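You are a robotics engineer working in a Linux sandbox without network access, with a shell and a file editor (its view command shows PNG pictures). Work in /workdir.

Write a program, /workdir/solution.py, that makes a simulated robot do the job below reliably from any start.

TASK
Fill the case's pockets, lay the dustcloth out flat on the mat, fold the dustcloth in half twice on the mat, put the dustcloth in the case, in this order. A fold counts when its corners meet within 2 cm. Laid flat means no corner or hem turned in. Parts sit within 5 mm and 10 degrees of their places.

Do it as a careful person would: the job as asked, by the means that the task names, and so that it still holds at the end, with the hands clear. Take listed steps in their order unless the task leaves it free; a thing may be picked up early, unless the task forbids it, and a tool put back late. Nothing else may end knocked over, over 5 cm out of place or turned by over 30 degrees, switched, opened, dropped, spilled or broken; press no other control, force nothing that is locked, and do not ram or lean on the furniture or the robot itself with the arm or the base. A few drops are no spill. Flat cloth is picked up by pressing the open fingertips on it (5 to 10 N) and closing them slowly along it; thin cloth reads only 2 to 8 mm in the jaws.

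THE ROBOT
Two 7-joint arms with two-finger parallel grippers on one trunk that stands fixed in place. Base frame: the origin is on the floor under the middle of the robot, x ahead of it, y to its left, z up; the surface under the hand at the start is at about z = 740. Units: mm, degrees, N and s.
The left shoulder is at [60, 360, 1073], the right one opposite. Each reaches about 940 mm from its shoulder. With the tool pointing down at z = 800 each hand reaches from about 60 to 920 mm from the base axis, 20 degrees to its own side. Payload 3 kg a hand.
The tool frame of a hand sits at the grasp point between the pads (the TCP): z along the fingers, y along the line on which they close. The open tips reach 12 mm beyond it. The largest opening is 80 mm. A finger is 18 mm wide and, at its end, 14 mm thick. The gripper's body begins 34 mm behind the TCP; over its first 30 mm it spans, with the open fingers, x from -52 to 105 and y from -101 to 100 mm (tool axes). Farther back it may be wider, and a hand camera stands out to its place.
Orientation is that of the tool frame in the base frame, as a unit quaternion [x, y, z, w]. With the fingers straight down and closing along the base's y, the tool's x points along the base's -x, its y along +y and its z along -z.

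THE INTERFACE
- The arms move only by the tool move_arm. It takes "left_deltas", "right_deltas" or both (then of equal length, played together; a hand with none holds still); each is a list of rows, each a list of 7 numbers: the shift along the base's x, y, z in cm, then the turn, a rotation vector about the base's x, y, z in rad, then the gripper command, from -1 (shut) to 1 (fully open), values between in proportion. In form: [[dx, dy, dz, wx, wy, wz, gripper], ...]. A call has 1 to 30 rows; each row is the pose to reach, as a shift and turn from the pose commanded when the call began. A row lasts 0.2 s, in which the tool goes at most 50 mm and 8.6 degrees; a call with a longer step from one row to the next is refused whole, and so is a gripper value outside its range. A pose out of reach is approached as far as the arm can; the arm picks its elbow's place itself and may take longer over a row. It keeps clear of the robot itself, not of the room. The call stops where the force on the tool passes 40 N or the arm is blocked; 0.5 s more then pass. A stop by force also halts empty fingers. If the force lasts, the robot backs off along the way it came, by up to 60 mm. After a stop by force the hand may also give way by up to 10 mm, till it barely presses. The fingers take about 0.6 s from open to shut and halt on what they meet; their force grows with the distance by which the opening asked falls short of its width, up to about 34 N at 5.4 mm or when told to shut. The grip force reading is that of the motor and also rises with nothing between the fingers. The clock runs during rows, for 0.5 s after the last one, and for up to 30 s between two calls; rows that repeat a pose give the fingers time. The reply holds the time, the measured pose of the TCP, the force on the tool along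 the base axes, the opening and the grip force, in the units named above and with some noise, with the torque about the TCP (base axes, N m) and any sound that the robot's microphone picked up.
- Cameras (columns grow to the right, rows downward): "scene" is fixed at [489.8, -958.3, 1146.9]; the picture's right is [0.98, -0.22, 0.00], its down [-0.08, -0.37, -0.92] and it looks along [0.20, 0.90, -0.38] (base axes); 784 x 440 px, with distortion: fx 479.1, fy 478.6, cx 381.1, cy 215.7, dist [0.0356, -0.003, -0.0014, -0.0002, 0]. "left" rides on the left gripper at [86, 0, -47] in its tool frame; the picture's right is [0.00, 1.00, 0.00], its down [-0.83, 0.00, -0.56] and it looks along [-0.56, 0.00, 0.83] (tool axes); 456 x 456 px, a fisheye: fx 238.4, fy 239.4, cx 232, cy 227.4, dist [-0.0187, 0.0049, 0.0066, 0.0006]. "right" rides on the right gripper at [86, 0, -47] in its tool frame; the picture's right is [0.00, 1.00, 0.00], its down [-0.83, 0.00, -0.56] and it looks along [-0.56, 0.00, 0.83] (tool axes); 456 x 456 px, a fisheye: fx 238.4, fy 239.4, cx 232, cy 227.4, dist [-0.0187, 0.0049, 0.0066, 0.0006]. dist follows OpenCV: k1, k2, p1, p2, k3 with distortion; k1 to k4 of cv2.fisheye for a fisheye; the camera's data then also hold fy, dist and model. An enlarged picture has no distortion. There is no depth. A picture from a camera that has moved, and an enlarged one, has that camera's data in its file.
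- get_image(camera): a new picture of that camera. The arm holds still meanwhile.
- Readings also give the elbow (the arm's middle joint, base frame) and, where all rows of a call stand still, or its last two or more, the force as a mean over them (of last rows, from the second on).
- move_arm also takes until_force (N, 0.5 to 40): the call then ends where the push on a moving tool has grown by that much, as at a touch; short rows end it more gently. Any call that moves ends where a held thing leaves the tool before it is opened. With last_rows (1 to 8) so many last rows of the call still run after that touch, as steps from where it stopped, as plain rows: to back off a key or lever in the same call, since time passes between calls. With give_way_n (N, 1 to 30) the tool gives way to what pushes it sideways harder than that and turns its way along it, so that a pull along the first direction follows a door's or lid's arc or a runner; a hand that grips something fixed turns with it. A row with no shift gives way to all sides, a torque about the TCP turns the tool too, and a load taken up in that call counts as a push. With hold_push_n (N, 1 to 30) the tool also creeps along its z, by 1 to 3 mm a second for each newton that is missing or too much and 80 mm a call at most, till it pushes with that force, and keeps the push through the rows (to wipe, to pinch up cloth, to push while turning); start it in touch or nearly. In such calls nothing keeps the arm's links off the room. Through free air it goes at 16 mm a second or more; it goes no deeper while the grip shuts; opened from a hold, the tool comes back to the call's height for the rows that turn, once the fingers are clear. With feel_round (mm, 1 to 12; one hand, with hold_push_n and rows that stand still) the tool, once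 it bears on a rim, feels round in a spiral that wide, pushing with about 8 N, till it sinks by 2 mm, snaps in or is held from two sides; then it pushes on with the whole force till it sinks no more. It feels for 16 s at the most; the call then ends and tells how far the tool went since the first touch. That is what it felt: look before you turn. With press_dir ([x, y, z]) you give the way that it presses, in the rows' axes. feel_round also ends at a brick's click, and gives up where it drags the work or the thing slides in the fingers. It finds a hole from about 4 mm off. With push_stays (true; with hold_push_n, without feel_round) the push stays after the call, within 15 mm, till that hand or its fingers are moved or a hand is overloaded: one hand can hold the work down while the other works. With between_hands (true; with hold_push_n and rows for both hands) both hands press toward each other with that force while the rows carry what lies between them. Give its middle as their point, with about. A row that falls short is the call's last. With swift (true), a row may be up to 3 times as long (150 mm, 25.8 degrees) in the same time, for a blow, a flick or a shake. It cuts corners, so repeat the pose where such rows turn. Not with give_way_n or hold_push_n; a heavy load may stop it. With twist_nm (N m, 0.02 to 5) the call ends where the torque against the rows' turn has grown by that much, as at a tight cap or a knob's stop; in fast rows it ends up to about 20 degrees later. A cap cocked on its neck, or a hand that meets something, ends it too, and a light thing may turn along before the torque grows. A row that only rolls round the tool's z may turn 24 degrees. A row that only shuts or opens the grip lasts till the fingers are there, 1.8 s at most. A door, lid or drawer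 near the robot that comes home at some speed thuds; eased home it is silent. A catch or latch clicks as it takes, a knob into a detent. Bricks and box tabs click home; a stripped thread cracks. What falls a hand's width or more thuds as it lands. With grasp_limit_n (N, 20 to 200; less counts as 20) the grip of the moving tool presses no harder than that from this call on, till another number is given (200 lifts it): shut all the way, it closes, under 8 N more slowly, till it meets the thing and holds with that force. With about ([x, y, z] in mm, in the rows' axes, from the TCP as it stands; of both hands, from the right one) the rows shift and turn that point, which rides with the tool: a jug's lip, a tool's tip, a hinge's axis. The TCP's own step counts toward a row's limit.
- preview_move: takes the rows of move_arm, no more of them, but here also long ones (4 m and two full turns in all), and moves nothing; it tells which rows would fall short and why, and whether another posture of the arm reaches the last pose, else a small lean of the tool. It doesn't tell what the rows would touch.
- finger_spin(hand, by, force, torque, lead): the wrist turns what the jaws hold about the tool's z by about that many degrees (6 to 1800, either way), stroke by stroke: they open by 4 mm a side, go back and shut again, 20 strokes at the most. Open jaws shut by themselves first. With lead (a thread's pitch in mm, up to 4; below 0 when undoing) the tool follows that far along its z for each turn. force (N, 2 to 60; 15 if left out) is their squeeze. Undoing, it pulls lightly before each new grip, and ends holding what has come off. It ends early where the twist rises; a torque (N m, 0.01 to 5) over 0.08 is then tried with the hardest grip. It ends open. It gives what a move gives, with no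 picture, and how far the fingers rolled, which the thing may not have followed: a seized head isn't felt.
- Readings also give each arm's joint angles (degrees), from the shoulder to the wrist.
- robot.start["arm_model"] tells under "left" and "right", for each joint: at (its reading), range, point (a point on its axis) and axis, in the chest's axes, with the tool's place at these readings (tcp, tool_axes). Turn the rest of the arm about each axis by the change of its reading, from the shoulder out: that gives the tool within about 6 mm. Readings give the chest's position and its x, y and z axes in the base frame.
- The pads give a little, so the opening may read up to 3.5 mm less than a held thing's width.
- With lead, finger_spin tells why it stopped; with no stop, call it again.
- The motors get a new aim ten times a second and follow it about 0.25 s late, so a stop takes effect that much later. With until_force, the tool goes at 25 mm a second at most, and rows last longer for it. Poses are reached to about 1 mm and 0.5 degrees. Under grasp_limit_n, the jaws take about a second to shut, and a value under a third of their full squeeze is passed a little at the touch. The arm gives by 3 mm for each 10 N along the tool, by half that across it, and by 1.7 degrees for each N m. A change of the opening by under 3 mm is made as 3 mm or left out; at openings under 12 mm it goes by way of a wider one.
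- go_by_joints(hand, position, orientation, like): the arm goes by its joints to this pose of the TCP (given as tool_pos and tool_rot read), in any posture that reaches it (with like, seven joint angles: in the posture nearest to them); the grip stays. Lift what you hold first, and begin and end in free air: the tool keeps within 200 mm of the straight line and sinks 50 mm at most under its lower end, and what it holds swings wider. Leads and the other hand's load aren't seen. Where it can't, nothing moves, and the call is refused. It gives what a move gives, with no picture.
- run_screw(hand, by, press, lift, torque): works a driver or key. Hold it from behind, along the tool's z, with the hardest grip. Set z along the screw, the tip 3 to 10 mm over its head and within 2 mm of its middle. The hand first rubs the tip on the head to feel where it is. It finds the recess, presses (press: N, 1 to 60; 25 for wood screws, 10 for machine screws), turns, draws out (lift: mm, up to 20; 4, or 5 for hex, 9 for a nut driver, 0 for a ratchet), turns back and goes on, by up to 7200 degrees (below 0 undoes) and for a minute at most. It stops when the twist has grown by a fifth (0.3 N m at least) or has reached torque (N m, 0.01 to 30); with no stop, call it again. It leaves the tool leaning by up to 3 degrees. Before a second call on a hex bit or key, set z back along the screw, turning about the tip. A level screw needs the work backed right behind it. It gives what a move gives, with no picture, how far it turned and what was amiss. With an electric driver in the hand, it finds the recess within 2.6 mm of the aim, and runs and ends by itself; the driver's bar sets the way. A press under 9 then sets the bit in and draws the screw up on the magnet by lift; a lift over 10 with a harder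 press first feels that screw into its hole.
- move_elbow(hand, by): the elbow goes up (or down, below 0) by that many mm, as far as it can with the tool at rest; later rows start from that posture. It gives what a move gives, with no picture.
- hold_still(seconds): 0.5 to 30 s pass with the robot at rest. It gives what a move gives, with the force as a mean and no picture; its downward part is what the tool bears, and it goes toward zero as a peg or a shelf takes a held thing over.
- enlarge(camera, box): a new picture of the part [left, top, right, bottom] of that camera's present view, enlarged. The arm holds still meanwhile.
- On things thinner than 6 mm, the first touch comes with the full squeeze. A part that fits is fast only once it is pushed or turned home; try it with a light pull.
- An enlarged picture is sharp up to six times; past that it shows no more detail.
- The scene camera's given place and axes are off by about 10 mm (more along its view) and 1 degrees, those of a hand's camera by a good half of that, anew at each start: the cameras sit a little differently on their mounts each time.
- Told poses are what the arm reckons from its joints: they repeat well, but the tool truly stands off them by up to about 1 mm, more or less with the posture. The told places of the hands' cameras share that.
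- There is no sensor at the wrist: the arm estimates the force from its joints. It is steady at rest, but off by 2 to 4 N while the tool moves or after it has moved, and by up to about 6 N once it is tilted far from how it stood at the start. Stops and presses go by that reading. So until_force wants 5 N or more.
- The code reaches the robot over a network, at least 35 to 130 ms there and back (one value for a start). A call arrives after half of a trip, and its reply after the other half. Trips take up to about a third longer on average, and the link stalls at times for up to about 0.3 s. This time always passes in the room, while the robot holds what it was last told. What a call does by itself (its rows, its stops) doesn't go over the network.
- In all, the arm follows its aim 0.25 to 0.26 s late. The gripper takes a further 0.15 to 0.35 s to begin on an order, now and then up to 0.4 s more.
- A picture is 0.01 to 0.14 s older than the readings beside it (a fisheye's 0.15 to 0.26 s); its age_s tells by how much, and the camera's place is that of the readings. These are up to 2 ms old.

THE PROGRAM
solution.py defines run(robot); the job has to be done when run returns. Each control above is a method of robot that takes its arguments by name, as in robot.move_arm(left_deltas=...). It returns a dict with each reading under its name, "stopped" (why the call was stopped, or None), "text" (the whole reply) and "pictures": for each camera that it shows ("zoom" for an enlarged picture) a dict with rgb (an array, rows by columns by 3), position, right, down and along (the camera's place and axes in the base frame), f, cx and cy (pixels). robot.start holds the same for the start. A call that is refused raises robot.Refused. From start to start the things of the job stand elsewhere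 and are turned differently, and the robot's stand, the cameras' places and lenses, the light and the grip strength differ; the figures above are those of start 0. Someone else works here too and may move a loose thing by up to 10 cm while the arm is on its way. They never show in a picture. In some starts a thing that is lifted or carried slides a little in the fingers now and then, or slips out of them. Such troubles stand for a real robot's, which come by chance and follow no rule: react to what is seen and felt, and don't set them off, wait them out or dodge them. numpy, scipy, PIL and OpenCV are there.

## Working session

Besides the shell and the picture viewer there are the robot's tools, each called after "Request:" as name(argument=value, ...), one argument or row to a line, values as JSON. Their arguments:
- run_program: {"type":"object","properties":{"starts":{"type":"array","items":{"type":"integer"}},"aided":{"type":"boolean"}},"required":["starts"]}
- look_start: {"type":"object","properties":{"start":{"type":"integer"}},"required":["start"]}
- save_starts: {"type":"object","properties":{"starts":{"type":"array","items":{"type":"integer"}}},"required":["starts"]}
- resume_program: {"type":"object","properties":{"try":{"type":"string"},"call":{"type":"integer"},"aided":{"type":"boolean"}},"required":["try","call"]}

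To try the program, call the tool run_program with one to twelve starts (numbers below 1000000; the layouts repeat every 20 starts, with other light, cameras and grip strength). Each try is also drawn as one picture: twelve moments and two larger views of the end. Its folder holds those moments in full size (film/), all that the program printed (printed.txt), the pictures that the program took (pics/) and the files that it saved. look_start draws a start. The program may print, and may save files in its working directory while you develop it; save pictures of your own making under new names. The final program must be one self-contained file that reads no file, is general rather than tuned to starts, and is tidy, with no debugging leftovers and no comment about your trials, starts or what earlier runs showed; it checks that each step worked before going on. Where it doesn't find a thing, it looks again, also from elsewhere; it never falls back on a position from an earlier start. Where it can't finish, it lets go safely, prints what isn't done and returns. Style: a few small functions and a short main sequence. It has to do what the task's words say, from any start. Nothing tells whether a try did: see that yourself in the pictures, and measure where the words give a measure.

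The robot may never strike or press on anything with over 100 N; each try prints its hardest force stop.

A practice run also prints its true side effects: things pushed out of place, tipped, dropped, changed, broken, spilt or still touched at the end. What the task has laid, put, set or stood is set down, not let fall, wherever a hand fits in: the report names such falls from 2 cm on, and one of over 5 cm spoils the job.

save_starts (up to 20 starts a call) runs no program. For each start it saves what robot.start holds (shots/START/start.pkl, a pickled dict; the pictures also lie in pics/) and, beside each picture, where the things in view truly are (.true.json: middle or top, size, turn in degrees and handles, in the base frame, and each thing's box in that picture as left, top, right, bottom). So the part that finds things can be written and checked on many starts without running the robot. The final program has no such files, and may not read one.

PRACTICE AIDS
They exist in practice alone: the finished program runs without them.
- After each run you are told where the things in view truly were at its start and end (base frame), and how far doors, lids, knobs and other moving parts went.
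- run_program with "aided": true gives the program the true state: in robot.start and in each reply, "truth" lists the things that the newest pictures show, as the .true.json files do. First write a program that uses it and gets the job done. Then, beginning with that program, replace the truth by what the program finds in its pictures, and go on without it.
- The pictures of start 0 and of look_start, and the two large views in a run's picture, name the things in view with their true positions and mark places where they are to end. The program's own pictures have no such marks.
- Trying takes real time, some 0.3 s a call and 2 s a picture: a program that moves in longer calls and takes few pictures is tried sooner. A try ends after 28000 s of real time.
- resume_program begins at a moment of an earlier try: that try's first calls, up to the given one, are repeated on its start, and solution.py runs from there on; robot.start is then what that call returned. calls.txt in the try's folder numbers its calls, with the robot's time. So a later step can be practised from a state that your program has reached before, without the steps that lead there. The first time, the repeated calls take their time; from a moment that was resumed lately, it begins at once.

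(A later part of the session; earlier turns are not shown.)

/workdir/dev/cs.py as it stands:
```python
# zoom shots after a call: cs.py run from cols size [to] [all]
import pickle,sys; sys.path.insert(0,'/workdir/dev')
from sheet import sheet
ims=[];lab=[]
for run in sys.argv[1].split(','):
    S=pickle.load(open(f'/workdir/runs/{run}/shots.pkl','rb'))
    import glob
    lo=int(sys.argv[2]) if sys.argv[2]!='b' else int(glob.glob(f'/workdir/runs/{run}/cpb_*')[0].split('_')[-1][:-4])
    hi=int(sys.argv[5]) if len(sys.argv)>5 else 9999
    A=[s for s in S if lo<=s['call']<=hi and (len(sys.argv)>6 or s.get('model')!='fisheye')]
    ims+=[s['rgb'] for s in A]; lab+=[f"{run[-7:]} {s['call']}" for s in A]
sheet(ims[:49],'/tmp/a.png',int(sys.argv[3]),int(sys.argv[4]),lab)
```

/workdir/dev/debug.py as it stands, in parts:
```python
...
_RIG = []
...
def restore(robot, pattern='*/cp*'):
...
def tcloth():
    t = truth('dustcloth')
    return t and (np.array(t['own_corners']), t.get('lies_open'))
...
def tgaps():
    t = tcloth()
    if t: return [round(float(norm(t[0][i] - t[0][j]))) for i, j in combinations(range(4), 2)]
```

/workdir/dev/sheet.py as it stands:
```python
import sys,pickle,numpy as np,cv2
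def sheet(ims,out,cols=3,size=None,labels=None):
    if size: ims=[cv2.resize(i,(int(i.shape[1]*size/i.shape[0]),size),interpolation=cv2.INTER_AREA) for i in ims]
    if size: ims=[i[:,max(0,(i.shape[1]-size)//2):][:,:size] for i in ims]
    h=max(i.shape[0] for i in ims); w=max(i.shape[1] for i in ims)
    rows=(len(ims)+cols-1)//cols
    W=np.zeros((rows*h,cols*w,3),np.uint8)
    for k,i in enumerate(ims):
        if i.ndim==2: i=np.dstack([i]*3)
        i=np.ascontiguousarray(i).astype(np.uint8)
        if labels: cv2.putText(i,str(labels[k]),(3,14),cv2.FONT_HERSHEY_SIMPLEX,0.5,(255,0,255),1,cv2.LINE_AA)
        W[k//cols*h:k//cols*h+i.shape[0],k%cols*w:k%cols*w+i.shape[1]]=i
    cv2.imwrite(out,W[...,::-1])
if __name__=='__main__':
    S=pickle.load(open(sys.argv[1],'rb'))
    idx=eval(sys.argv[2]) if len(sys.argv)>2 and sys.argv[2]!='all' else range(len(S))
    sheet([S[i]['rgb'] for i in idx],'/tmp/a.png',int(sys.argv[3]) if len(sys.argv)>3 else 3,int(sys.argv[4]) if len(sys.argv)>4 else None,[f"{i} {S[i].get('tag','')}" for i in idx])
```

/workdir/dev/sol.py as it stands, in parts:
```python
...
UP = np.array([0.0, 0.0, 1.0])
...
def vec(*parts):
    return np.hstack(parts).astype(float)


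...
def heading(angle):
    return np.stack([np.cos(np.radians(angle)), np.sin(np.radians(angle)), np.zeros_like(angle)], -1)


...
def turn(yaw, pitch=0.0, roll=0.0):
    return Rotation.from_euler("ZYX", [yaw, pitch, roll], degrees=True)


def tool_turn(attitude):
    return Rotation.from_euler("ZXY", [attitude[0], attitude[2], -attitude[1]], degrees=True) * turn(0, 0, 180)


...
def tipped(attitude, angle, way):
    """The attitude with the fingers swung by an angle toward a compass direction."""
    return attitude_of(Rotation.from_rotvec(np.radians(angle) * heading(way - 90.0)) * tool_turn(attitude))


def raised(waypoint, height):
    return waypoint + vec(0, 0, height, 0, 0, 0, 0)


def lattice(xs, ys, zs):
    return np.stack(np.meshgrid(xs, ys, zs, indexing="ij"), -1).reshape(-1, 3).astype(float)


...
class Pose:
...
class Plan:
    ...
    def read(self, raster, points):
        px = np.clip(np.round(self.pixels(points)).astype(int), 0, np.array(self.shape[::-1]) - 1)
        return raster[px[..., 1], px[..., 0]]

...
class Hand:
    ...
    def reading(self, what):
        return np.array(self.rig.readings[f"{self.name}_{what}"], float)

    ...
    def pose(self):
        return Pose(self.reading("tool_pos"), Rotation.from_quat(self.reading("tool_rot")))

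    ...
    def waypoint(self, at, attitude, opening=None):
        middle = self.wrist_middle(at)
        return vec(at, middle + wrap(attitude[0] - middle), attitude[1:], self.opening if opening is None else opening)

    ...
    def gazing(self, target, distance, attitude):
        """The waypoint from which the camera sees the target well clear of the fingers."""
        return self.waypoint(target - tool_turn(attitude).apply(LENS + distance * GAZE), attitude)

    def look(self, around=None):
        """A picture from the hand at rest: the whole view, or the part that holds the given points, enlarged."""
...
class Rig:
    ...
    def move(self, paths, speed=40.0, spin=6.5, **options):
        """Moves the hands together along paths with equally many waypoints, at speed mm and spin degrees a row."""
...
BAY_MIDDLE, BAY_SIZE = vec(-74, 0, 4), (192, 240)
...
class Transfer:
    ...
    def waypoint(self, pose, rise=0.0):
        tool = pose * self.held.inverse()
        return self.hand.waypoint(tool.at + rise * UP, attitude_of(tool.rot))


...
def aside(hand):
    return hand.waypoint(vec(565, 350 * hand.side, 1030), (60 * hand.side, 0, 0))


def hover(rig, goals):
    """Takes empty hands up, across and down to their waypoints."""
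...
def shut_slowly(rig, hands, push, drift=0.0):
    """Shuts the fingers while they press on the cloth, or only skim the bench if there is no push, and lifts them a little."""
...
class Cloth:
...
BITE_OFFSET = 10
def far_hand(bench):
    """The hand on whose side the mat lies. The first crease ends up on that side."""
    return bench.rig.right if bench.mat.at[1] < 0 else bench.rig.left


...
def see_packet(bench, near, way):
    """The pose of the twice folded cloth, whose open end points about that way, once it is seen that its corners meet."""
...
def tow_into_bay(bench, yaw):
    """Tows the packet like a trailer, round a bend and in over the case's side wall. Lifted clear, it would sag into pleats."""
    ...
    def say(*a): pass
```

Request:
resume_program(
  try="128_start9",
  call=388,
  aided=true,
)

```text
start 9: the program ran to its end; ended at 838 s after 12 calls; force stops 1, the hardest at 42 N; side effects: dust cloth is still touched; picture: runs/136_start9/film.png
truly, at the start (base frame, mm): grease pot middle [786.0, 94.0, 763.0], turned 130.0 degrees; thread lock bottle middle [836.0, -185.0, 782.0], turned 131.0 degrees; tape roll middle [642.0, -82.0, 754.0], turned -50.0 degrees; wax stick middle [786.0, -198.0, 773.0], turned 131.0 degrees; bit box middle [800.0, -112.0, 756.0], turned 164.0 degrees; short screwdriver middle [732.0, -17.0, 756.0], turned -175.0 degrees; dustcloth middle [735.0, 329.0, 763.0], its own corners [[655.0, 368.0, 741.0], [694.0, 259.0, 741.0], [723.0, 238.0, 741.0], [792.0, 415.0, 750.0]], 21% lying open; mat top [745.0, -50.0, 742.0], turned -90.0 degrees; case top [676.0, -410.0, 744.0], turned -90.0 degrees
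truly, at the end (base frame, mm): grease pot middle [889.0, -326.0, 793.0], turned 87.0 degrees; thread lock bottle middle [894.0, -398.0, 812.0], turned 139.0 degrees; tape roll middle [814.0, -332.0, 784.0], turned -75.0 degrees; wax stick middle [813.0, -405.0, 803.0], turned 105.0 degrees; bit box middle [813.0, -483.0, 786.0], turned 89.0 degrees; short screwdriver middle [891.0, -481.0, 794.0], turned 142.0 degrees; dustcloth middle [734.0, -21.0, 754.0], its own corners [[799.0, 61.0, 744.0], [800.0, 61.0, 745.0], [806.0, 62.0, 745.0], [795.0, 63.0, 752.0]], 23% lying open; mat top [745.0, -50.0, 742.0], turned -90.0 degrees; case top [676.0, -410.0, 744.0], turned -90.0 degrees; leaflet middle [1064.0, -46.0, 873.0], turned -95.0 degrees; blue kit case middle [750.0, -410.0, 763.0], turned -90.0 degrees
```

```bash
cd /workdir; cut -c1-200 runs/13[456]_start9/log.txt; python3 dev/cs.py 134_start9,135_start9,136_start9 0 3 480 9999
```

```text
restored /workdir/runs/128_start9/cppacket_360.pkl 457.29164772548603
[360 t819.4] variant {'inside': 22, 'opening': 34, 'roll': 4}
[360 t819.4] fingers [[677.958588854417, -15.499999999999996, 745.4613761355647], [644.0414111455831, -15.500000000000002, 743.0896560282645]]
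[364 t827.8] S down [660.  -15.4 756.1] [1.2 0.6 2.4] [[803, 60, 747], [802, 60, 748], [810, 61, 748], [799, 62, 754]] 13
   [stop] 365 stopped in row 7 (right hand): the force on the tool passed its limit  [-1.8, -1.0, 2.5] [-0.1, -0.1, 2.0] [661.2, 106.9, 897.4] [291.0, 361.0, 1303.9] [-11.1, 32.0, 31.9, 111.0, 22.2, 3
[367 t835.1] shut 0 ('right', 0.0)
[369 t836.3] S bitten [673.1 -14.4 775.3] [ 1.7  0.8 -0.6] [[803, 60, 747], [802, 60, 747], [809, 61, 748], [796, 63, 754]] 14
[372 t838.3] S lifted [673.4 -14.3 800.3] [ 0.5  1.4 -0.4] [[803, 60, 747], [802, 60, 747], [809, 61, 748], [796, 63, 754]] 14
real 38 cpu 1
restored /workdir/runs/128_start9/cppacket_360.pkl 457.29164772548603
[360 t819.4] variant {'inside': 15, 'opening': 28, 'roll': 4}
[360 t819.4] fingers [[670.9658967036376, -15.499999999999998, 745.042667204093], [643.0341032963626, -15.500000000000002, 743.0894859392575]]
[364 t827.6] S down [656.4 -15.5 756.1] [1.4 0.5 1.3] [[803, 60, 747], [802, 60, 748], [810, 61, 748], [799, 62, 754]] 13
   [stop] 365 stopped in row 7 (right hand): the force on the tool passed its limit  [-1.8, -0.9, 2.4] [1.2, 0.7, 1.0] [657.4, 107.2, 897.2] [289.1, 359.9, 1306.0] [-11.1, 31.4, 31.9, 111.8, 22.6, 34.
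[367 t839.1] shut 0 ('right', 0.0)
[369 t840.2] S bitten [669.1 -15.3 775.1] [ 0.7  1.2 -0.8] [[803, 60, 747], [802, 60, 748], [809, 61, 748], [797, 62, 754]] 13
[372 t842.2] S lifted [668.9 -15.3 800.6] [ 0.9  0.7 -1.1] [[803, 60, 747], [802, 60, 748], [809, 61, 748], [797, 62, 754]] 13
real 41 cpu 1
restored /workdir/runs/128_start9/cppacket_360.pkl 457.29164772548603
[360 t819.4] variant {'inside': 22, 'opening': 34, 'roll': 8}
[360 t819.4] fingers [[677.8345571686067, -15.499999999999996, 748.3169748801502], [644.1654428313932, -15.500000000000002, 743.585089447508]]
[364 t828.0] S down [659.6 -15.5 758.2] [1.8 0.3 0.9] [[803, 60, 747], [802, 60, 748], [810, 61, 749], [799, 62, 754]] 12
   [stop] 365 stopped in row 8 (right hand): the force on the tool passed its limit  [-2.8, -0.7, 1.1] [2.2, -0.1, -0.5] [661.1, 107.4, 897.4] [290.9, 361.0, 1303.9] [-11.2, 31.9, 32.0, 111.1, 22.3, 3
[367 t834.8] shut 0 ('right', 1.8)
[369 t835.9] S bitten [675.4 -15.1 777. ] [ 1.4  1.7 -0.1] [[803, 60, 746], [803, 60, 747], [810, 61, 748], [799, 62, 754]] 13
[372 t838.0] S lifted [675.1 -15.1 802.1] [ 1.4  1.3 -0.6] [[799, 61, 744], [800, 61, 745], [806, 62, 745], [795, 63, 752]] 13
real 41 cpu 1
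```

View /tmp/a.png

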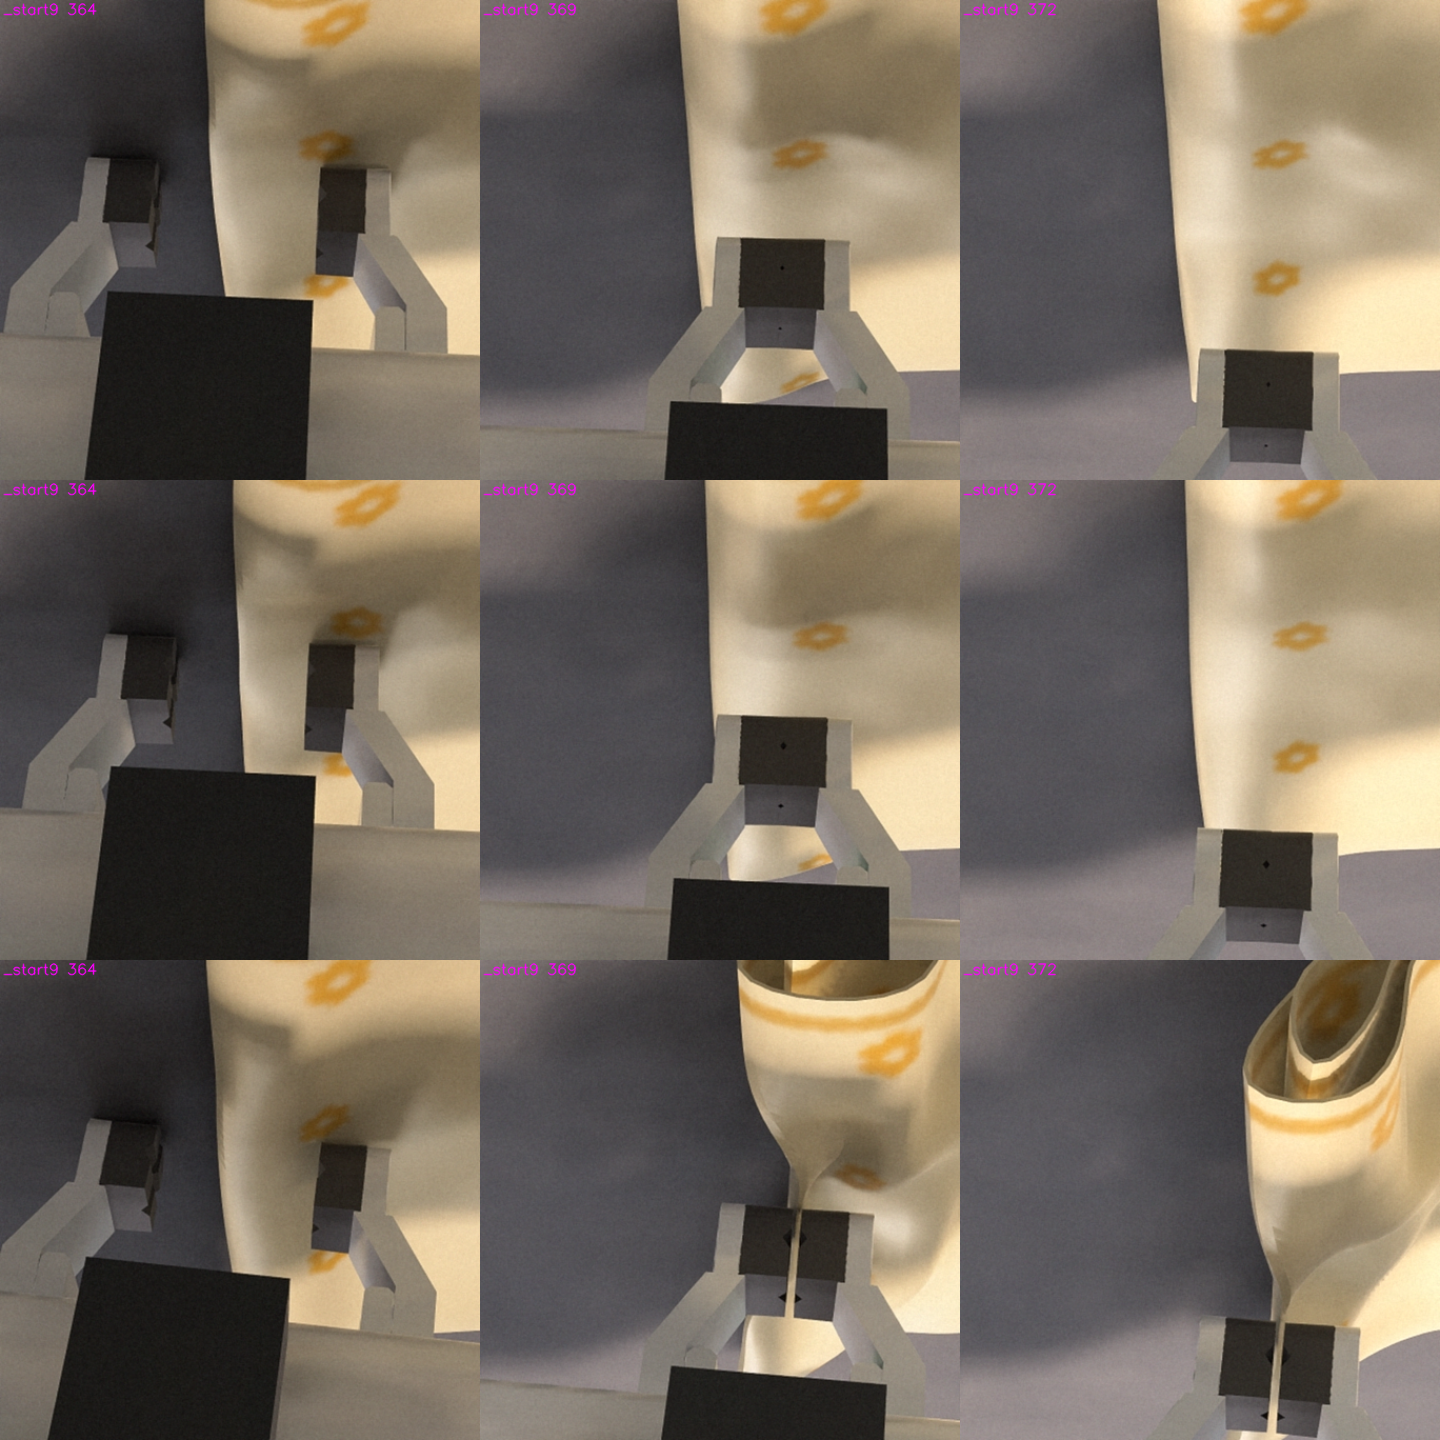

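```bash
cd /workdir && wc -l dev/src/*.py && cat dev/src/70_fold.py
```

```text
  418 dev/src/10_core.py
  202 dev/src/20_things.py
  141 dev/src/30_bench.py
  328 dev/src/40_parts.py
  142 dev/src/45_hold.py
  140 dev/src/50_sight.py
  211 dev/src/60_flat.py
  178 dev/src/70_fold.py
   26 dev/src/80_main.py
 1786 total
# ---------------------------------------------------------------- folding the cloth and putting it away

STRIP_SIZE, PACKET_SIZE = (291.0, 176.0), (147.0, 176.0)
BITE_OFFSET = 10


def far_hand(bench):
    """The hand on whose side the mat lies. The first crease ends up on that side."""
    return bench.rig.right if bench.mat.at[1] < 0 else bench.rig.left


def draw_to_edge(bench, pose):
    """Slides the flat cloth to the table's edge, where both its long hems are in reach. Gives its pose."""
    goal = Pose(vec(bench.edge_x - 7 + SHORT_SIDE / 2, bench.mat.at[1] + 10 * far_hand(bench).side, 0), turn(0))
    for _ in range(4):
        slide_flat(bench, pose, Pose(goal.at + 0.1 * (goal.at - pose.at), goal.rot))
        pose, gap = see_cloth(bench, goal.at + [40, 0, 0]).fit((SHORT_SIDE, LONG_SIDE))
        say("at edge?", gap, pose.at, pose.yaw, goal.at)
        if gap > 14:
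            break
        if abs(pose.at[0] - goal.at[0]) < 8 and abs(pose.at[1] - goal.at[1]) < 25 and abs(pose.yaw) < 5:
            return pose
    raise Mishap("the cloth would not slide flat")


def fold_once(bench, pose):
    """Lifts the cloth by the middles of its long hems, so that it hangs doubled, and lays it down sideways as a strip
    whose near end juts out over the table's edge. It lands wholly on the table, where no corner can curl under."""
    def held(x, y, z, near_tilt, far_tilt, far_lean=9):
        return {hand: with_tips_at(hand, vec(bench.edge_x + x + reach, middle + way * y, z), tipped((0, lean, 0), tilt, -90 * way))
                for hand, reach, lean, tilt in ((near, 0, 20, near_tilt), (far, span, far_lean, far_tilt))}

    rig, far = bench.rig, far_hand(bench)
    near, way, middle = rig.other(far), far.side, np.clip(0, bench.mat.at[1] - 100, bench.mat.at[1] + 100)
    pinches = {near: Pinch(pose([12 - SHORT_SIDE / 2, -2 * way, 0]), (pose.yaw, 20, 0)),
               far: Pinch(pose([SHORT_SIDE / 2 - 10, -2 * way, 0]), (pose.yaw, 11, 0))}
    hover(rig, {hand: place.waypoint(hand) + vec(0, 100 * hand.side, 60, 0, 0, 0, 0) for hand, place in pinches.items()})
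    rig.move({hand: [raised(place.waypoint(hand), 40)] for hand, place in pinches.items()})
    pinch(rig, pinches)
    span = norm(far.pose(12 * UP) - near.pose(12 * UP))
    rig.move(together(held(-20, 30, 935, 0, 0)), speed=14)
    far.go(far.pose.at + [20, 0, 0], speed=2, until_force=5)
    rig.rest(0.5)
    span = norm(far.pose(12 * UP) - near.pose(12 * UP)) - 2
    say("span", span, near.reading("width"), far.reading("width"))
    rig.move(together(held(12, -102, 922, 10, 25, 14)), speed=14, spin=3)
    rig.rest(1.0)
    rig.move(together(held(12, -45, 890, 14, 25, 14), held(12, 5, 848, 14, 24, 13), held(12, 55, 783, 16, 20),
                      held(-3, 100, 752, 16, 18)), speed=10, spin=3)
    release(rig, rig.hands, (0, 23 * way, 15), 20)
    rig.move({hand: [hand.toward(hand.pose.at + [0, 110 * hand.side, 20])] for hand in rig.hands})


def sides_at(cloth, x):
    """The y of the outline's left and right side near that x."""
    ys = cloth.outline[np.abs(cloth.outline[:, 0] - x) < 6, 1]
    if len(ys) == 0:
        raise Mishap("the cloth is not where it was laid")
    return ys.max(), ys.min()


def hook(rig, spots):
    """Gets a finger of either hand under the strip's jutting end, at the given spots, and grips it."""
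    def hooking(x, z, out=0, opening=60):
        attitudes = {hand: tipped((85 * hand.side, 0, 0), 50, -5 * hand.side) for hand in rig.hands}
        return {hand: hand.waypoint(vec(spots[hand][0] + x, spots[hand][1] + out * hand.side, z)
                                    - tool_turn(attitude).apply([0, -hand.side * opening / 2, 12]), attitude, opening)
                for hand, attitude in attitudes.items()}

    level = TABLE_Z + 3
    hover(rig, {hand: hand.waypoint(vec(500, spots[hand][1] + 150 * hand.side, 900), outward(hand), 60) for hand in rig.hands})
    rig.move(together(hooking(-34, level + 47, 100), hooking(-44, level - 31, 30)), speed=30)
    rig.move(together(hooking(-24, level - 35), hooking(-1, level - 35), hooking(-1, level - 21)), speed=10)
    rig.move(together(hooking(0, level)), speed=5)
    rig.move(together(*[hooking(0, level, 0, opening) for opening in (50, 40, 30, 20, 10, 0, 0, 0)]))
    say("hooked", rig.left.reading("width"), rig.right.reading("width"))
    if not all(map(has_cloth, rig.hands)):
        raise Mishap("the strip's end was missed")


def fold_again(bench):
    """Takes the strip's near end by both corners and lays it on the far end."""
    def held(share, z, tilt):
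        return {hand: with_tips_at(hand, vec(start[hand] + share * (end[hand] - start[hand]), z),
                                   tipped(tipped(outward(hand), tilt, 0), 3.8, -90 * hand.side)) for hand in rig.hands}

    rig, strip = bench.rig, see_cloth(bench, vec(700, 0, 0))
    far_x = np.percentile(strip.outline[strip.outline[:, 0] > strip.farthest(0)[0] - 15, 0], 60)
    near_sides, far_sides = sides_at(strip, bench.edge_x + 15), sides_at(strip, far_x - 25)
    say("strip", far_x, vec(near_sides), vec(far_sides))
    placed = 0 < bench.edge_x + STRIP_SIZE[0] - far_x < 45 and all(150 < np.ptp(ys) < 186 for ys in (near_sides, far_sides))
    if not placed or strip.stagger(-45 * far_hand(bench).side) > 15:
        raise Mishap("the first fold is not neat")
    hook(rig, {hand: vec(bench.edge_x - 6, y - 15 * hand.side) for hand, y in zip(rig.hands, near_sides)})
    start = {hand: hand.pose(12 * UP)[:2] for hand in rig.hands}
    hems = rig.hands.index(rig.other(far_hand(bench)))
    across = far_sides[hems] - near_sides[hems] - 2 * far_hand(bench).side
    end = {hand: vec(2 * far_x - STRIP_SIZE[0] - x - 18, y + across) for hand, (x, y) in start.items()}
    rig.move(together(held(0.03, 775, 48)), speed=12, spin=4)
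    rig.move(together(held(0.2, 825, 35), held(0.45, 850, 15)), speed=12, spin=4)
    rig.move(together(held(0.7, 825, 0), held(0.9, 782, -5), held(1, 762, -5)), speed=12, spin=4)
    rig.move({hand: [hand.toward(opening=20)] * 3 + [hand.toward(hand.pose.at + shift, opening=20)
                                                     for shift in ([2, 0, 35], [-20, 30 * hand.side, 90])] for hand in rig.hands}, speed=8)


def see_packet(bench, near, way):
    """The pose of the twice folded cloth, whose open end points about that way, once it is seen that its corners meet."""
    cloth = see_cloth(bench, near)
    pose, gap = cloth.fit(PACKET_SIZE)
    excess = np.ptp(pose.inverse()(cloth.outline), axis=0)[:2] - PACKET_SIZE
    stagger = cloth.stagger(way + wrap(pose.yaw - way, 180) - 45 * far_hand(bench).side)
    say("packet", gap, pose.at, pose.yaw, excess, stagger)
    if gap > 12 or excess.max() > 15 or stagger > 19:
        raise Mishap("the corners of the folded cloth do not meet")
    return pose


def bite_crease(bench, pose):
    """Grips all four layers of the packet across its last crease: one finger pins them while the other turns the crease up."""
    rig, hand = bench.rig, bench.rig.right
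    spot = pose([-1 - PACKET_SIZE[0] / 2, -BITE_OFFSET * far_hand(bench).side, 0])
    goal = standing(hand, vec(spot[:2], bench.mat.at[2] + 0.6), (pose.yaw - 90, 0, 0), 42)
    hover(rig, {hand: raised(goal, 14)})
    rig.move({hand: [goal]}, speed=1.5)
    shut_slowly(rig, [hand], 22, heading(pose.yaw))
    if not has_cloth(hand):
        raise Slip("the folded cloth would not be gripped")


def tow_into_bay(bench, yaw):
    """Tows the packet like a trailer, round a bend and in over the case's side wall. Lifted clear, it would sag into pleats."""
    def towing(point, way, tilt):
        way += bench.case.yaw
        return hand.waypoint(bench.case(point), tipped((way - 90, 0, 0), tilt, way))

    rig, hand, length = bench.rig, bench.rig.right, 100
    bay = BAY_MIDDLE + [0.7 * BITE_OFFSET * far_hand(bench).side, 0, 0]
    start, end = bench.case.inverse()(hand.pose.at + length * heading(yaw)), bay + [0, 140 + length, 0]
    bend, turning = vec(end[0], start[1], 0), []
    for share in np.linspace(0.1, 1, 10):
        before, after = start + share * (bend - start), bend + share * (end - bend)
        way = bearing(before - after)
        ahead = before + share * (after - before) - length * heading(way)
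        turning.append(towing(vec(ahead[:2], np.interp(ahead[1] - bay[1], [140, 240, 330], [95, 68, 55])), way, 25))
    rig.move({hand: turning}, speed=10, spin=4)
    rig.move({hand: [towing(bay + [0, y, z], 90, tilt) for y, z, tilt in ((90, 88, 25), (30, 70, 20), (-30, 50, 12), (-75, 34, 0))]},
             speed=10, spin=3)
    release(rig, [hand], (0, -15, 10), 24)


def put_in_case(bench):
    locate_case(bench)
    pose = see_packet(bench, vec(730, 0, 0), 0)
    bite_crease(bench, pose)
    tow_into_bay(bench, pose.yaw)
    see_packet(bench, bench.case(BAY_MIDDLE), bench.case.yaw + 90)
    beyond = np.abs(bench.case.inverse()(bench.cloth.outline) - BAY_MIDDLE)[:, :2] - vec(BAY_SIZE) / 2
    say("in bay", beyond.max(0))
    if beyond.max() > 10:
        raise Mishap("the cloth does not lie wholly in the case")


def stow_cloth(bench):
    """Lays the cloth flat, folds it twice and puts it away, beginning anew if a step goes wrong."""
    for _ in range(5):
        pose = lay_flat(bench)
        checkpoint(bench, "cpflat")
        try:
            fold_once(bench, draw_to_edge(bench, pose))
            checkpoint(bench, "cpstrip")
            fold_again(bench)
            checkpoint(bench, "cppacket")
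            put_in_case(bench)
            return
        except Mishap as mishap:
            say("mishap", mishap)
            put_down(bench)
    raise Trouble("the dustcloth is not folded and in the case")
```

```bash
cd /workdir && cat dev/x6.py && cat dev/src/45_hold.py && cat dev/src/80_main.py && cat dev/build.py
```

```text
MAX_REAL=400
def variant():
    n=int(open('/workdir/dev/counter').read()); open('/workdir/dev/counter','w').write(str(n+1)); return n
def side(bench, at, label):
    _RIG[0].robot.tag=label
    bench.rig.left.look(at + lattice([-45,45],[-10,10],[0,40])); t=tcloth()
    say('S',label, bench.rig.right.pose.at, bench.rig.right.reading('contact_force'), t and t[0].astype(int).tolist(), t and max(tgaps()))
def bite(bench, pose, inside=30, opening=50, push=22, roll=0, z=0.6):
    rig, hand = bench.rig, bench.rig.right
    spot = pose([inside - opening / 2 - 75.5, -BITE_OFFSET * far_hand(bench).side, 0])
    att = tipped((pose.yaw - 90, 0, 0), roll, pose.yaw)
    goal = hand.waypoint(vec(spot[:2], bench.mat.at[2] + z + np.radians(abs(roll)) * (opening / 2 + 7)) - tool_turn(att).apply(12 * UP), att, opening)
    say('fingers', Pose(goal[:3], tool_turn(att))([[0,-opening/2,12],[0,opening/2,12]]).tolist())
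    hover(rig, {hand: raised(goal, 14), rig.left: vec(rig.left.gazing(spot + [0, 40, 10], 230, (90, -30, 0))[:6], 80)})
    rig.move({hand: [goal]}, speed=1.5)
    side(bench, spot, 'down')
    shut_slowly(rig, [hand], push, heading(pose.yaw))
    side(bench, spot, 'bitten')
    hand.go(hand.pose.at+25*UP)
    side(bench, spot, 'lifted')
V=[dict(inside=22, opening=34, roll=4), dict(inside=15, opening=28, roll=4), dict(inside=22, opening=34, roll=8)]
def run(robot):
    bench=restore(robot,'128_start9/cppacket*'); rig=bench.rig
    for h in rig.hands: h.opening=80
    v=V[variant()]; say('variant', v)
    bite(bench, Pose(vec(731.5,-25.5,743), turn(0)), **v)
# ---------------------------------------------------------------- holding the cloth

HOVER_Z, PINCH_OPENING = 860.0, 44.0


@dataclass
class Pinch:
    """Where and how the fingers are set on the cloth, or astride it; a wider second try moves that place inward."""
    at: np.ndarray
    attitude: tuple
    inward: np.ndarray = 0.0
    astride: bool = False

    def waypoint(self, hand, opening=PINCH_OPENING):
        at = self.at + self.inward * (opening - PINCH_OPENING) / 2
        return standing(hand, vec(at[:2], TABLE_Z), self.attitude, opening)


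def pressing(push):
    return {"hold_push_n": push, "press_dir": [0, 0, -1]} if push else {}


def has_cloth(hand):
    return hand.opening == 0 and hand.reading("width") > 1.0


def with_tips_at(hand, point, attitude):
    return hand.waypoint(point - tool_turn(attitude).apply(12 * UP), attitude, 0)


def standing(hand, point, attitude, opening):
    """The waypoint that has the fingertips' lowest edge on a point."""
    return hand.waypoint(point - tool_turn(attitude).apply([-9 * np.sign(attitude[1]), 0, 12]), attitude, opening)


def outward(hand):
    return vec(90 * hand.side, 0, 0)


def aside(hand):
    return hand.waypoint(vec(565, 350 * hand.side, 1030), (60 * hand.side, 0, 0))


def hover(rig, goals):
    """Takes empty hands up, across and down to their waypoints."""
    def lifted(waypoint):
        return raised(waypoint, max(HOVER_Z - waypoint[2], 0))

    for hand in goals:
        hand.mend_posture()
    rig.move({hand: [lifted(hand.here), lifted(goal), goal] for hand, goal in goals.items()})


def together(*stations):
    """The paths of both hands through stations that each give a waypoint for either hand."""
    return {hand: [station[hand] for station in stations] for hand in stations[0]}


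def shut_slowly(rig, hands, push, drift=0.0):
    """Shuts the fingers while they press on the cloth, or only skim the bench if there is no push, and lifts them a little."""
    def rows(hand, width):
        return [hand.toward(hand.pose.at + drift * min(step, width) / 2 + (0 if push else 0.3) * UP,
                            opening=max(width - step, 0) * (width > 12)) for step in steps]

    for _ in range(5):
        steps = vec(0, 0, 0, np.arange(0, max(hand.reading("width") for hand in hands) + 8, 4))
        try:
            rig.play({hand: rows(hand, hand.reading("width")) for hand in hands}, **pressing(push))
            break
        except Mishap as mishap:
            push *= isinstance(mishap, Slip)
    with suppress(Slip):
        rig.play({hand: [hand.toward(hand.pose.at + z * UP, opening=0) for z in (5, 10, 15, 20)] for hand in hands})
    say("shut", push, *[(hand.name, float(hand.reading("width"))) for hand in hands])


def pinch(rig, pinches):
    """Pinches the cloth with hands that are already over their places, and again more widely where one gets none."""
    for opening in PINCH_OPENING, 54, 64:
        goals = {hand: place.waypoint(hand, opening) for hand, place in pinches.items() if not has_cloth(hand)}
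        rig.move({hand: [raised(goal, 22)] * 3 + [raised(goal, 10)] for hand, goal in goals.items()}, speed=15)
        skims = {hand: pinches[hand].astride and opening == PINCH_OPENING for hand in goals}
        for astride in set(skims.values()):
            hands = [hand for hand in goals if skims[hand] == astride]
            rig.move({hand: [raised(goals[hand], -2)] for hand in hands}, speed=1.5, until_force=6)
            say("touch", astride, *[hand.pose.at[2] - goals[hand][2] for hand in hands])
            shut_slowly(rig, hands, 0 if astride else 9)
        if all(map(has_cloth, pinches)):
            return
    raise Mishap("the cloth would not be pinched")


def plan_pinch(bench, hand, at, way, inward):
    """A pinch with the camera side toward a compass direction, or as near to it as reach and room allow, or None."""
    heights = bench.heights(6)
    for twist in 0, 20, -20, 180, 40, -40, 160, 200, 140, 220:
        pads = np.array([Pose(at, turn(way + twist))(lattice([-6, 0, 6], [24 * side, 30 * side], [0])) for side in (1, -1)])
        for lean in 0, 12, 24, -15:
            place = Pinch(at, (way + twist, lean, 0), inward, bench.cloth.covers(pads).mean(1).max() < 0.3)
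            low = raised(place.waypoint(hand), 6)
            on_table = pads[..., 0].min() > bench.edge_x + 3 and at[1] < bench.wall_y - 130
            if on_table and hand.reaches(low[:3], low[3:6], 5) and bench.overlap(heights, hull_at(low)) <= 0:
                return place
    return None


def tip_pinch(bench, hand, tip):
    inward = -heading(tip.way)
    return plan_pinch(bench, hand, tip.at + 31 * inward, tip.way, inward)


def grasp(rig, pinches):
    say("grasp", *[(hand.name, vec(place.at[:2], place.attitude[:2]).round()) for hand, place in pinches.items()])
    hover(rig, {hand: raised(place.waypoint(hand), 60) for hand, place in pinches.items()})
    pinch(rig, pinches)


def release(rig, hands, away=(0, 0, 15), opening=40):
    """Opens the fingers, draws them off the cloth and lifts them."""
    rig.move({hand: [hand.toward(opening=opening)] * 3 + [hand.toward(hand.pose.at + away + z * UP, opening=opening) for z in (0, 60)]
              for hand in hands}, speed=12)


def put_down(bench):
    """After a mishap: clears the free hands away, and lets what the others still hold down on the mat."""
    rig = bench.rig
    holders = [hand for hand in rig.hands if has_cloth(hand)]
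    for hand in set(rig.hands) - set(holders):
        with suppress(Mishap):
            back = [-40 * (hand.pose.at[0] < bench.edge_x), 0, 10]
            rig.move({hand: [hand.toward(opening=50)] * 3 + [hand.toward(hand.pose.at + back, opening=50)]})
        with suppress(Mishap):
            hover(rig, {hand: aside(hand)})
    if any(hand.pose.at[2] > 800 or hand.pose.at[0] < bench.edge_x + 15 for hand in holders):
        shift = vec(690, bench.lane, 0) - np.mean([hand.pose.at for hand in holders], 0)
        with suppress(Mishap):
            rig.move({hand: [hand.toward(vec(hand.pose.at[:2], max(hand.pose.at[2], 900)))] +
                      [hand.toward(vec((hand.pose.at + shift)[:2] + [x, 0], z)) for x, z in ((60, 980), (-70, 790))]
                      for hand in holders}, speed=20)
    if holders:
        with suppress(Mishap):
            release(rig, holders)
# ---------------------------------------------------------------- the job

def withdraw(bench):
    """Lets go of whatever is still held, low down, and takes the hands clear."""
    rig = bench.rig
    if bench.cloth:
        put_down(bench)
    with suppress(Mishap):
        hover(rig, {hand: vec(aside(hand)[:6], FULL_OPENING) for hand in rig.hands})


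def run(robot):
    bench = Bench(Rig(robot))
    undone = "the pockets are not filled and the dustcloth is not stowed"
    try:
        first_look(bench)
        calibrate(bench)
        measure_table(bench)
        checkpoint(bench, "cpa")
        fill_pockets(bench)
        checkpoint(bench, "cpb")
        undone = "the dustcloth is not folded and in the case"
        stow_cloth(bench)
    except (Trouble, Mishap) as trouble:
        print(f"Not done: {undone} ({trouble}).")
    withdraw(bench)
import sys,glob,re
src=''.join(open(f).read().rstrip('\n')+'\n\n\n' for f in sorted(glob.glob('/workdir/dev/src/*.py'))).rstrip('\n')+'\n'
open('/workdir/dev/sol.py','w').write(src+'\n\nif "say" not in globals():\n    def say(*a): pass\n')
if len(sys.argv)>1 and sys.argv[1]=='final':
    src=re.sub(r'^ *(say|checkpoint)\(.*\n','',src,flags=re.M)
else:
    src+=open('/workdir/dev/debug.py').read()
    if len(sys.argv)>1: src+='\n'+open(sys.argv[1]).read()
    src+='\nrun = _wrap(run)\n'
compile(src,'solution.py','exec')
open('/workdir/solution.py','w').write(src)
```

```bash
cd /workdir && cat > dev/x7.py <<'EOF'
MAX_REAL=400
def variant():
    n=int(open('/workdir/dev/counter').read()); open('/workdir/dev/counter','w').write(str(n+1)); return n
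def side(bench, at, label):
    _RIG[0].robot.tag=label
    bench.rig.left.look(at + lattice([-45,45],[-10,10],[0,40])); t=tcloth()
    say('S',label, bench.rig.right.pose.at, bench.rig.right.reading('contact_force'), t and t[0].astype(int).tolist(), t and max(tgaps()))
def bite(bench, pose, inside=30, opening=50, push=0, roll=0, z=0.6, drift=1, look=True):
    rig, hand = bench.rig, bench.rig.right
    spot = pose([inside - opening / 2 - 75.5, -BITE_OFFSET * far_hand(bench).side, 0])
    att = tipped((pose.yaw - 90, 0, 0), roll, pose.yaw)
    goal = hand.waypoint(vec(spot[:2], bench.mat.at[2] + z + np.radians(abs(roll)) * (opening / 2 + 7)) - tool_turn(att).apply(12 * UP), att, opening)
    hover(rig, {hand: raised(goal, 14), rig.left: vec(rig.left.gazing(spot + [0, 40, 10], 230, (90, -30, 0))[:6], 80)} if look else {hand: raised(goal, 14)})
    rig.move({hand: [raised(goal,-3)]}, speed=1.5, until_force=8)
    say('touch', hand.pose.at[2]-goal[2])
    if look: side(bench, spot, 'down')
    shut_slowly(rig, [hand], push, drift*heading(pose.yaw))
    if look: side(bench, spot, 'bitten')
V=[dict(inside=27, opening=40, roll=8), dict(inside=32, opening=46, roll=6, drift=0.5), dict(inside=22, opening=34, roll=8)]
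def run(robot):
    bench=restore(robot,'128_start9/cppacket*'); rig=bench.rig
    for h in rig.hands: h.opening=80
    v=V[variant()]; say('variant', v)
    bite(bench, Pose(vec(731.5,-25.5,743), turn(0)), **v)
    rig.move({rig.left:[aside(rig.left)]})
    tow_into_bay(bench, 0)
    try:
        see_packet(bench, bench.case(BAY_MIDDLE), bench.case.yaw + 90)
    finally:
        t=tcloth(); say('T', t and t[0].astype(int).tolist(), t and tgaps())
EOF
echo 0 > dev/counter; python3 dev/build.py dev/x7.py; cat dev/cl.sh
```

```text
#!/bin/bash
# cloth part of a log
sed -n '/CHECKPOINT cpb\|restored/,$p' /workdir/runs/$1/log.txt | grep -v "^\[[0-9]* t[0-9.]*\] \(find\|pocket\)" | head -${2:-80} | cut -c1-${3:-200}
```

Request:
resume_program(
  try="128_start9",
  call=388,
  aided=true,
)

```text
start 9: the program crashed; ended at 860 s after 18 calls; force stops 0; side effects: none; picture: runs/137_start9/film.png
truly, at the start (base frame, mm): grease pot middle [786.0, 94.0, 763.0], turned 130.0 degrees; thread lock bottle middle [836.0, -185.0, 782.0], turned 131.0 degrees; tape roll middle [642.0, -82.0, 754.0], turned -50.0 degrees; wax stick middle [786.0, -198.0, 773.0], turned 131.0 degrees; bit box middle [800.0, -112.0, 756.0], turned 164.0 degrees; short screwdriver middle [732.0, -17.0, 756.0], turned -175.0 degrees; dustcloth middle [735.0, 329.0, 763.0], its own corners [[655.0, 368.0, 741.0], [694.0, 259.0, 741.0], [723.0, 238.0, 741.0], [792.0, 415.0, 750.0]], 21% lying open; mat top [745.0, -50.0, 742.0], turned -90.0 degrees; case top [676.0, -410.0, 744.0], turned -90.0 degrees
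truly, at the end (base frame, mm): grease pot middle [889.0, -326.0, 793.0], turned 87.0 degrees; thread lock bottle middle [894.0, -398.0, 812.0], turned 139.0 degrees; tape roll middle [814.0, -332.0, 784.0], turned -75.0 degrees; wax stick middle [813.0, -405.0, 803.0], turned 105.0 degrees; bit box middle [813.0, -483.0, 786.0], turned 89.0 degrees; short screwdriver middle [891.0, -481.0, 794.0], turned 142.0 degrees; dustcloth middle [675.0, -429.0, 747.0], its own corners [[593.0, -355.0, 748.0], [594.0, -354.0, 748.0], [592.0, -355.0, 750.0], [590.0, -374.0, 754.0]], 26% lying open; mat top [745.0, -50.0, 742.0], turned -90.0 degrees; case top [676.0, -410.0, 744.0], turned -90.0 degrees; blue kit case middle [750.0, -410.0, 763.0], turned -90.0 degrees
Traceback (most recent call last):
  File "solution.py", line 1847, in run
    try: fn(rec)
         ~~^^^^^
  File "solution.py", line 1909, in run
    see_packet(bench, bench.case(BAY_MIDDLE), bench.case.yaw + 90)
    ~~~~~~~~~~^^^^^^^^^^^^^^^^^^^^^^^^^^^^^^^^^^^^^^^^^^^^^^^^^^^^
  File "solution.py", line 1710, in see_packet
    raise Mishap("the corners of the folded cloth do not meet")
<run_path>.Mishap: the corners of the folded cloth do not meet
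```

```bash
cd /workdir && dev/cl.sh 137_start9 30 260; python3 dev/cs.py 137_start9 0 3 450 999 all
```

```text
restored /workdir/runs/128_start9/cppacket_360.pkl 457.29164772548603
[360 t819.4] variant {'inside': 27, 'opening': 40, 'roll': 8}
[362 t827.6] touch 0.6
[364 t828.6] S down [661.6 -15.7 758.9] [1.7 0.4 0.6] [[803, 60, 747], [802, 60, 748], [810, 61, 749], [800, 62, 755]] 12
[366 t833.8] shut 0 ('right', 2.5)
[368 t834.9] S bitten [681.1 -15.  779. ] [ 0.4  0.7 -0.3] [[803, 60, 745], [804, 61, 747], [810, 61, 748], [794, 63, 753]] 17
[374 t856.1] elbow right -60.9 [ -35.9   33.3   24.   110.1  -20.    40.6 -179.6]
[378 t859.4] cloth [ 674.7 -430.1  743. ] 27 ([[593, -355, 748], [594, -354, 748], [592, -355, 750], [590, -374, 754]], 0.26, [1, 2, 20, 3, 21, 20])
[378 t859.4] stagger [23.  1.]
[378 t859.4] packet 8.1 [ 675.4 -430.2  743. ] 88.9 [10.4  9.4] 23.0
[378 t859.4] T [[593, -355, 748], [594, -354, 748], [592, -355, 750], [590, -374, 754]] [1, 2, 20, 3, 21, 20]
real 98 cpu 2
```

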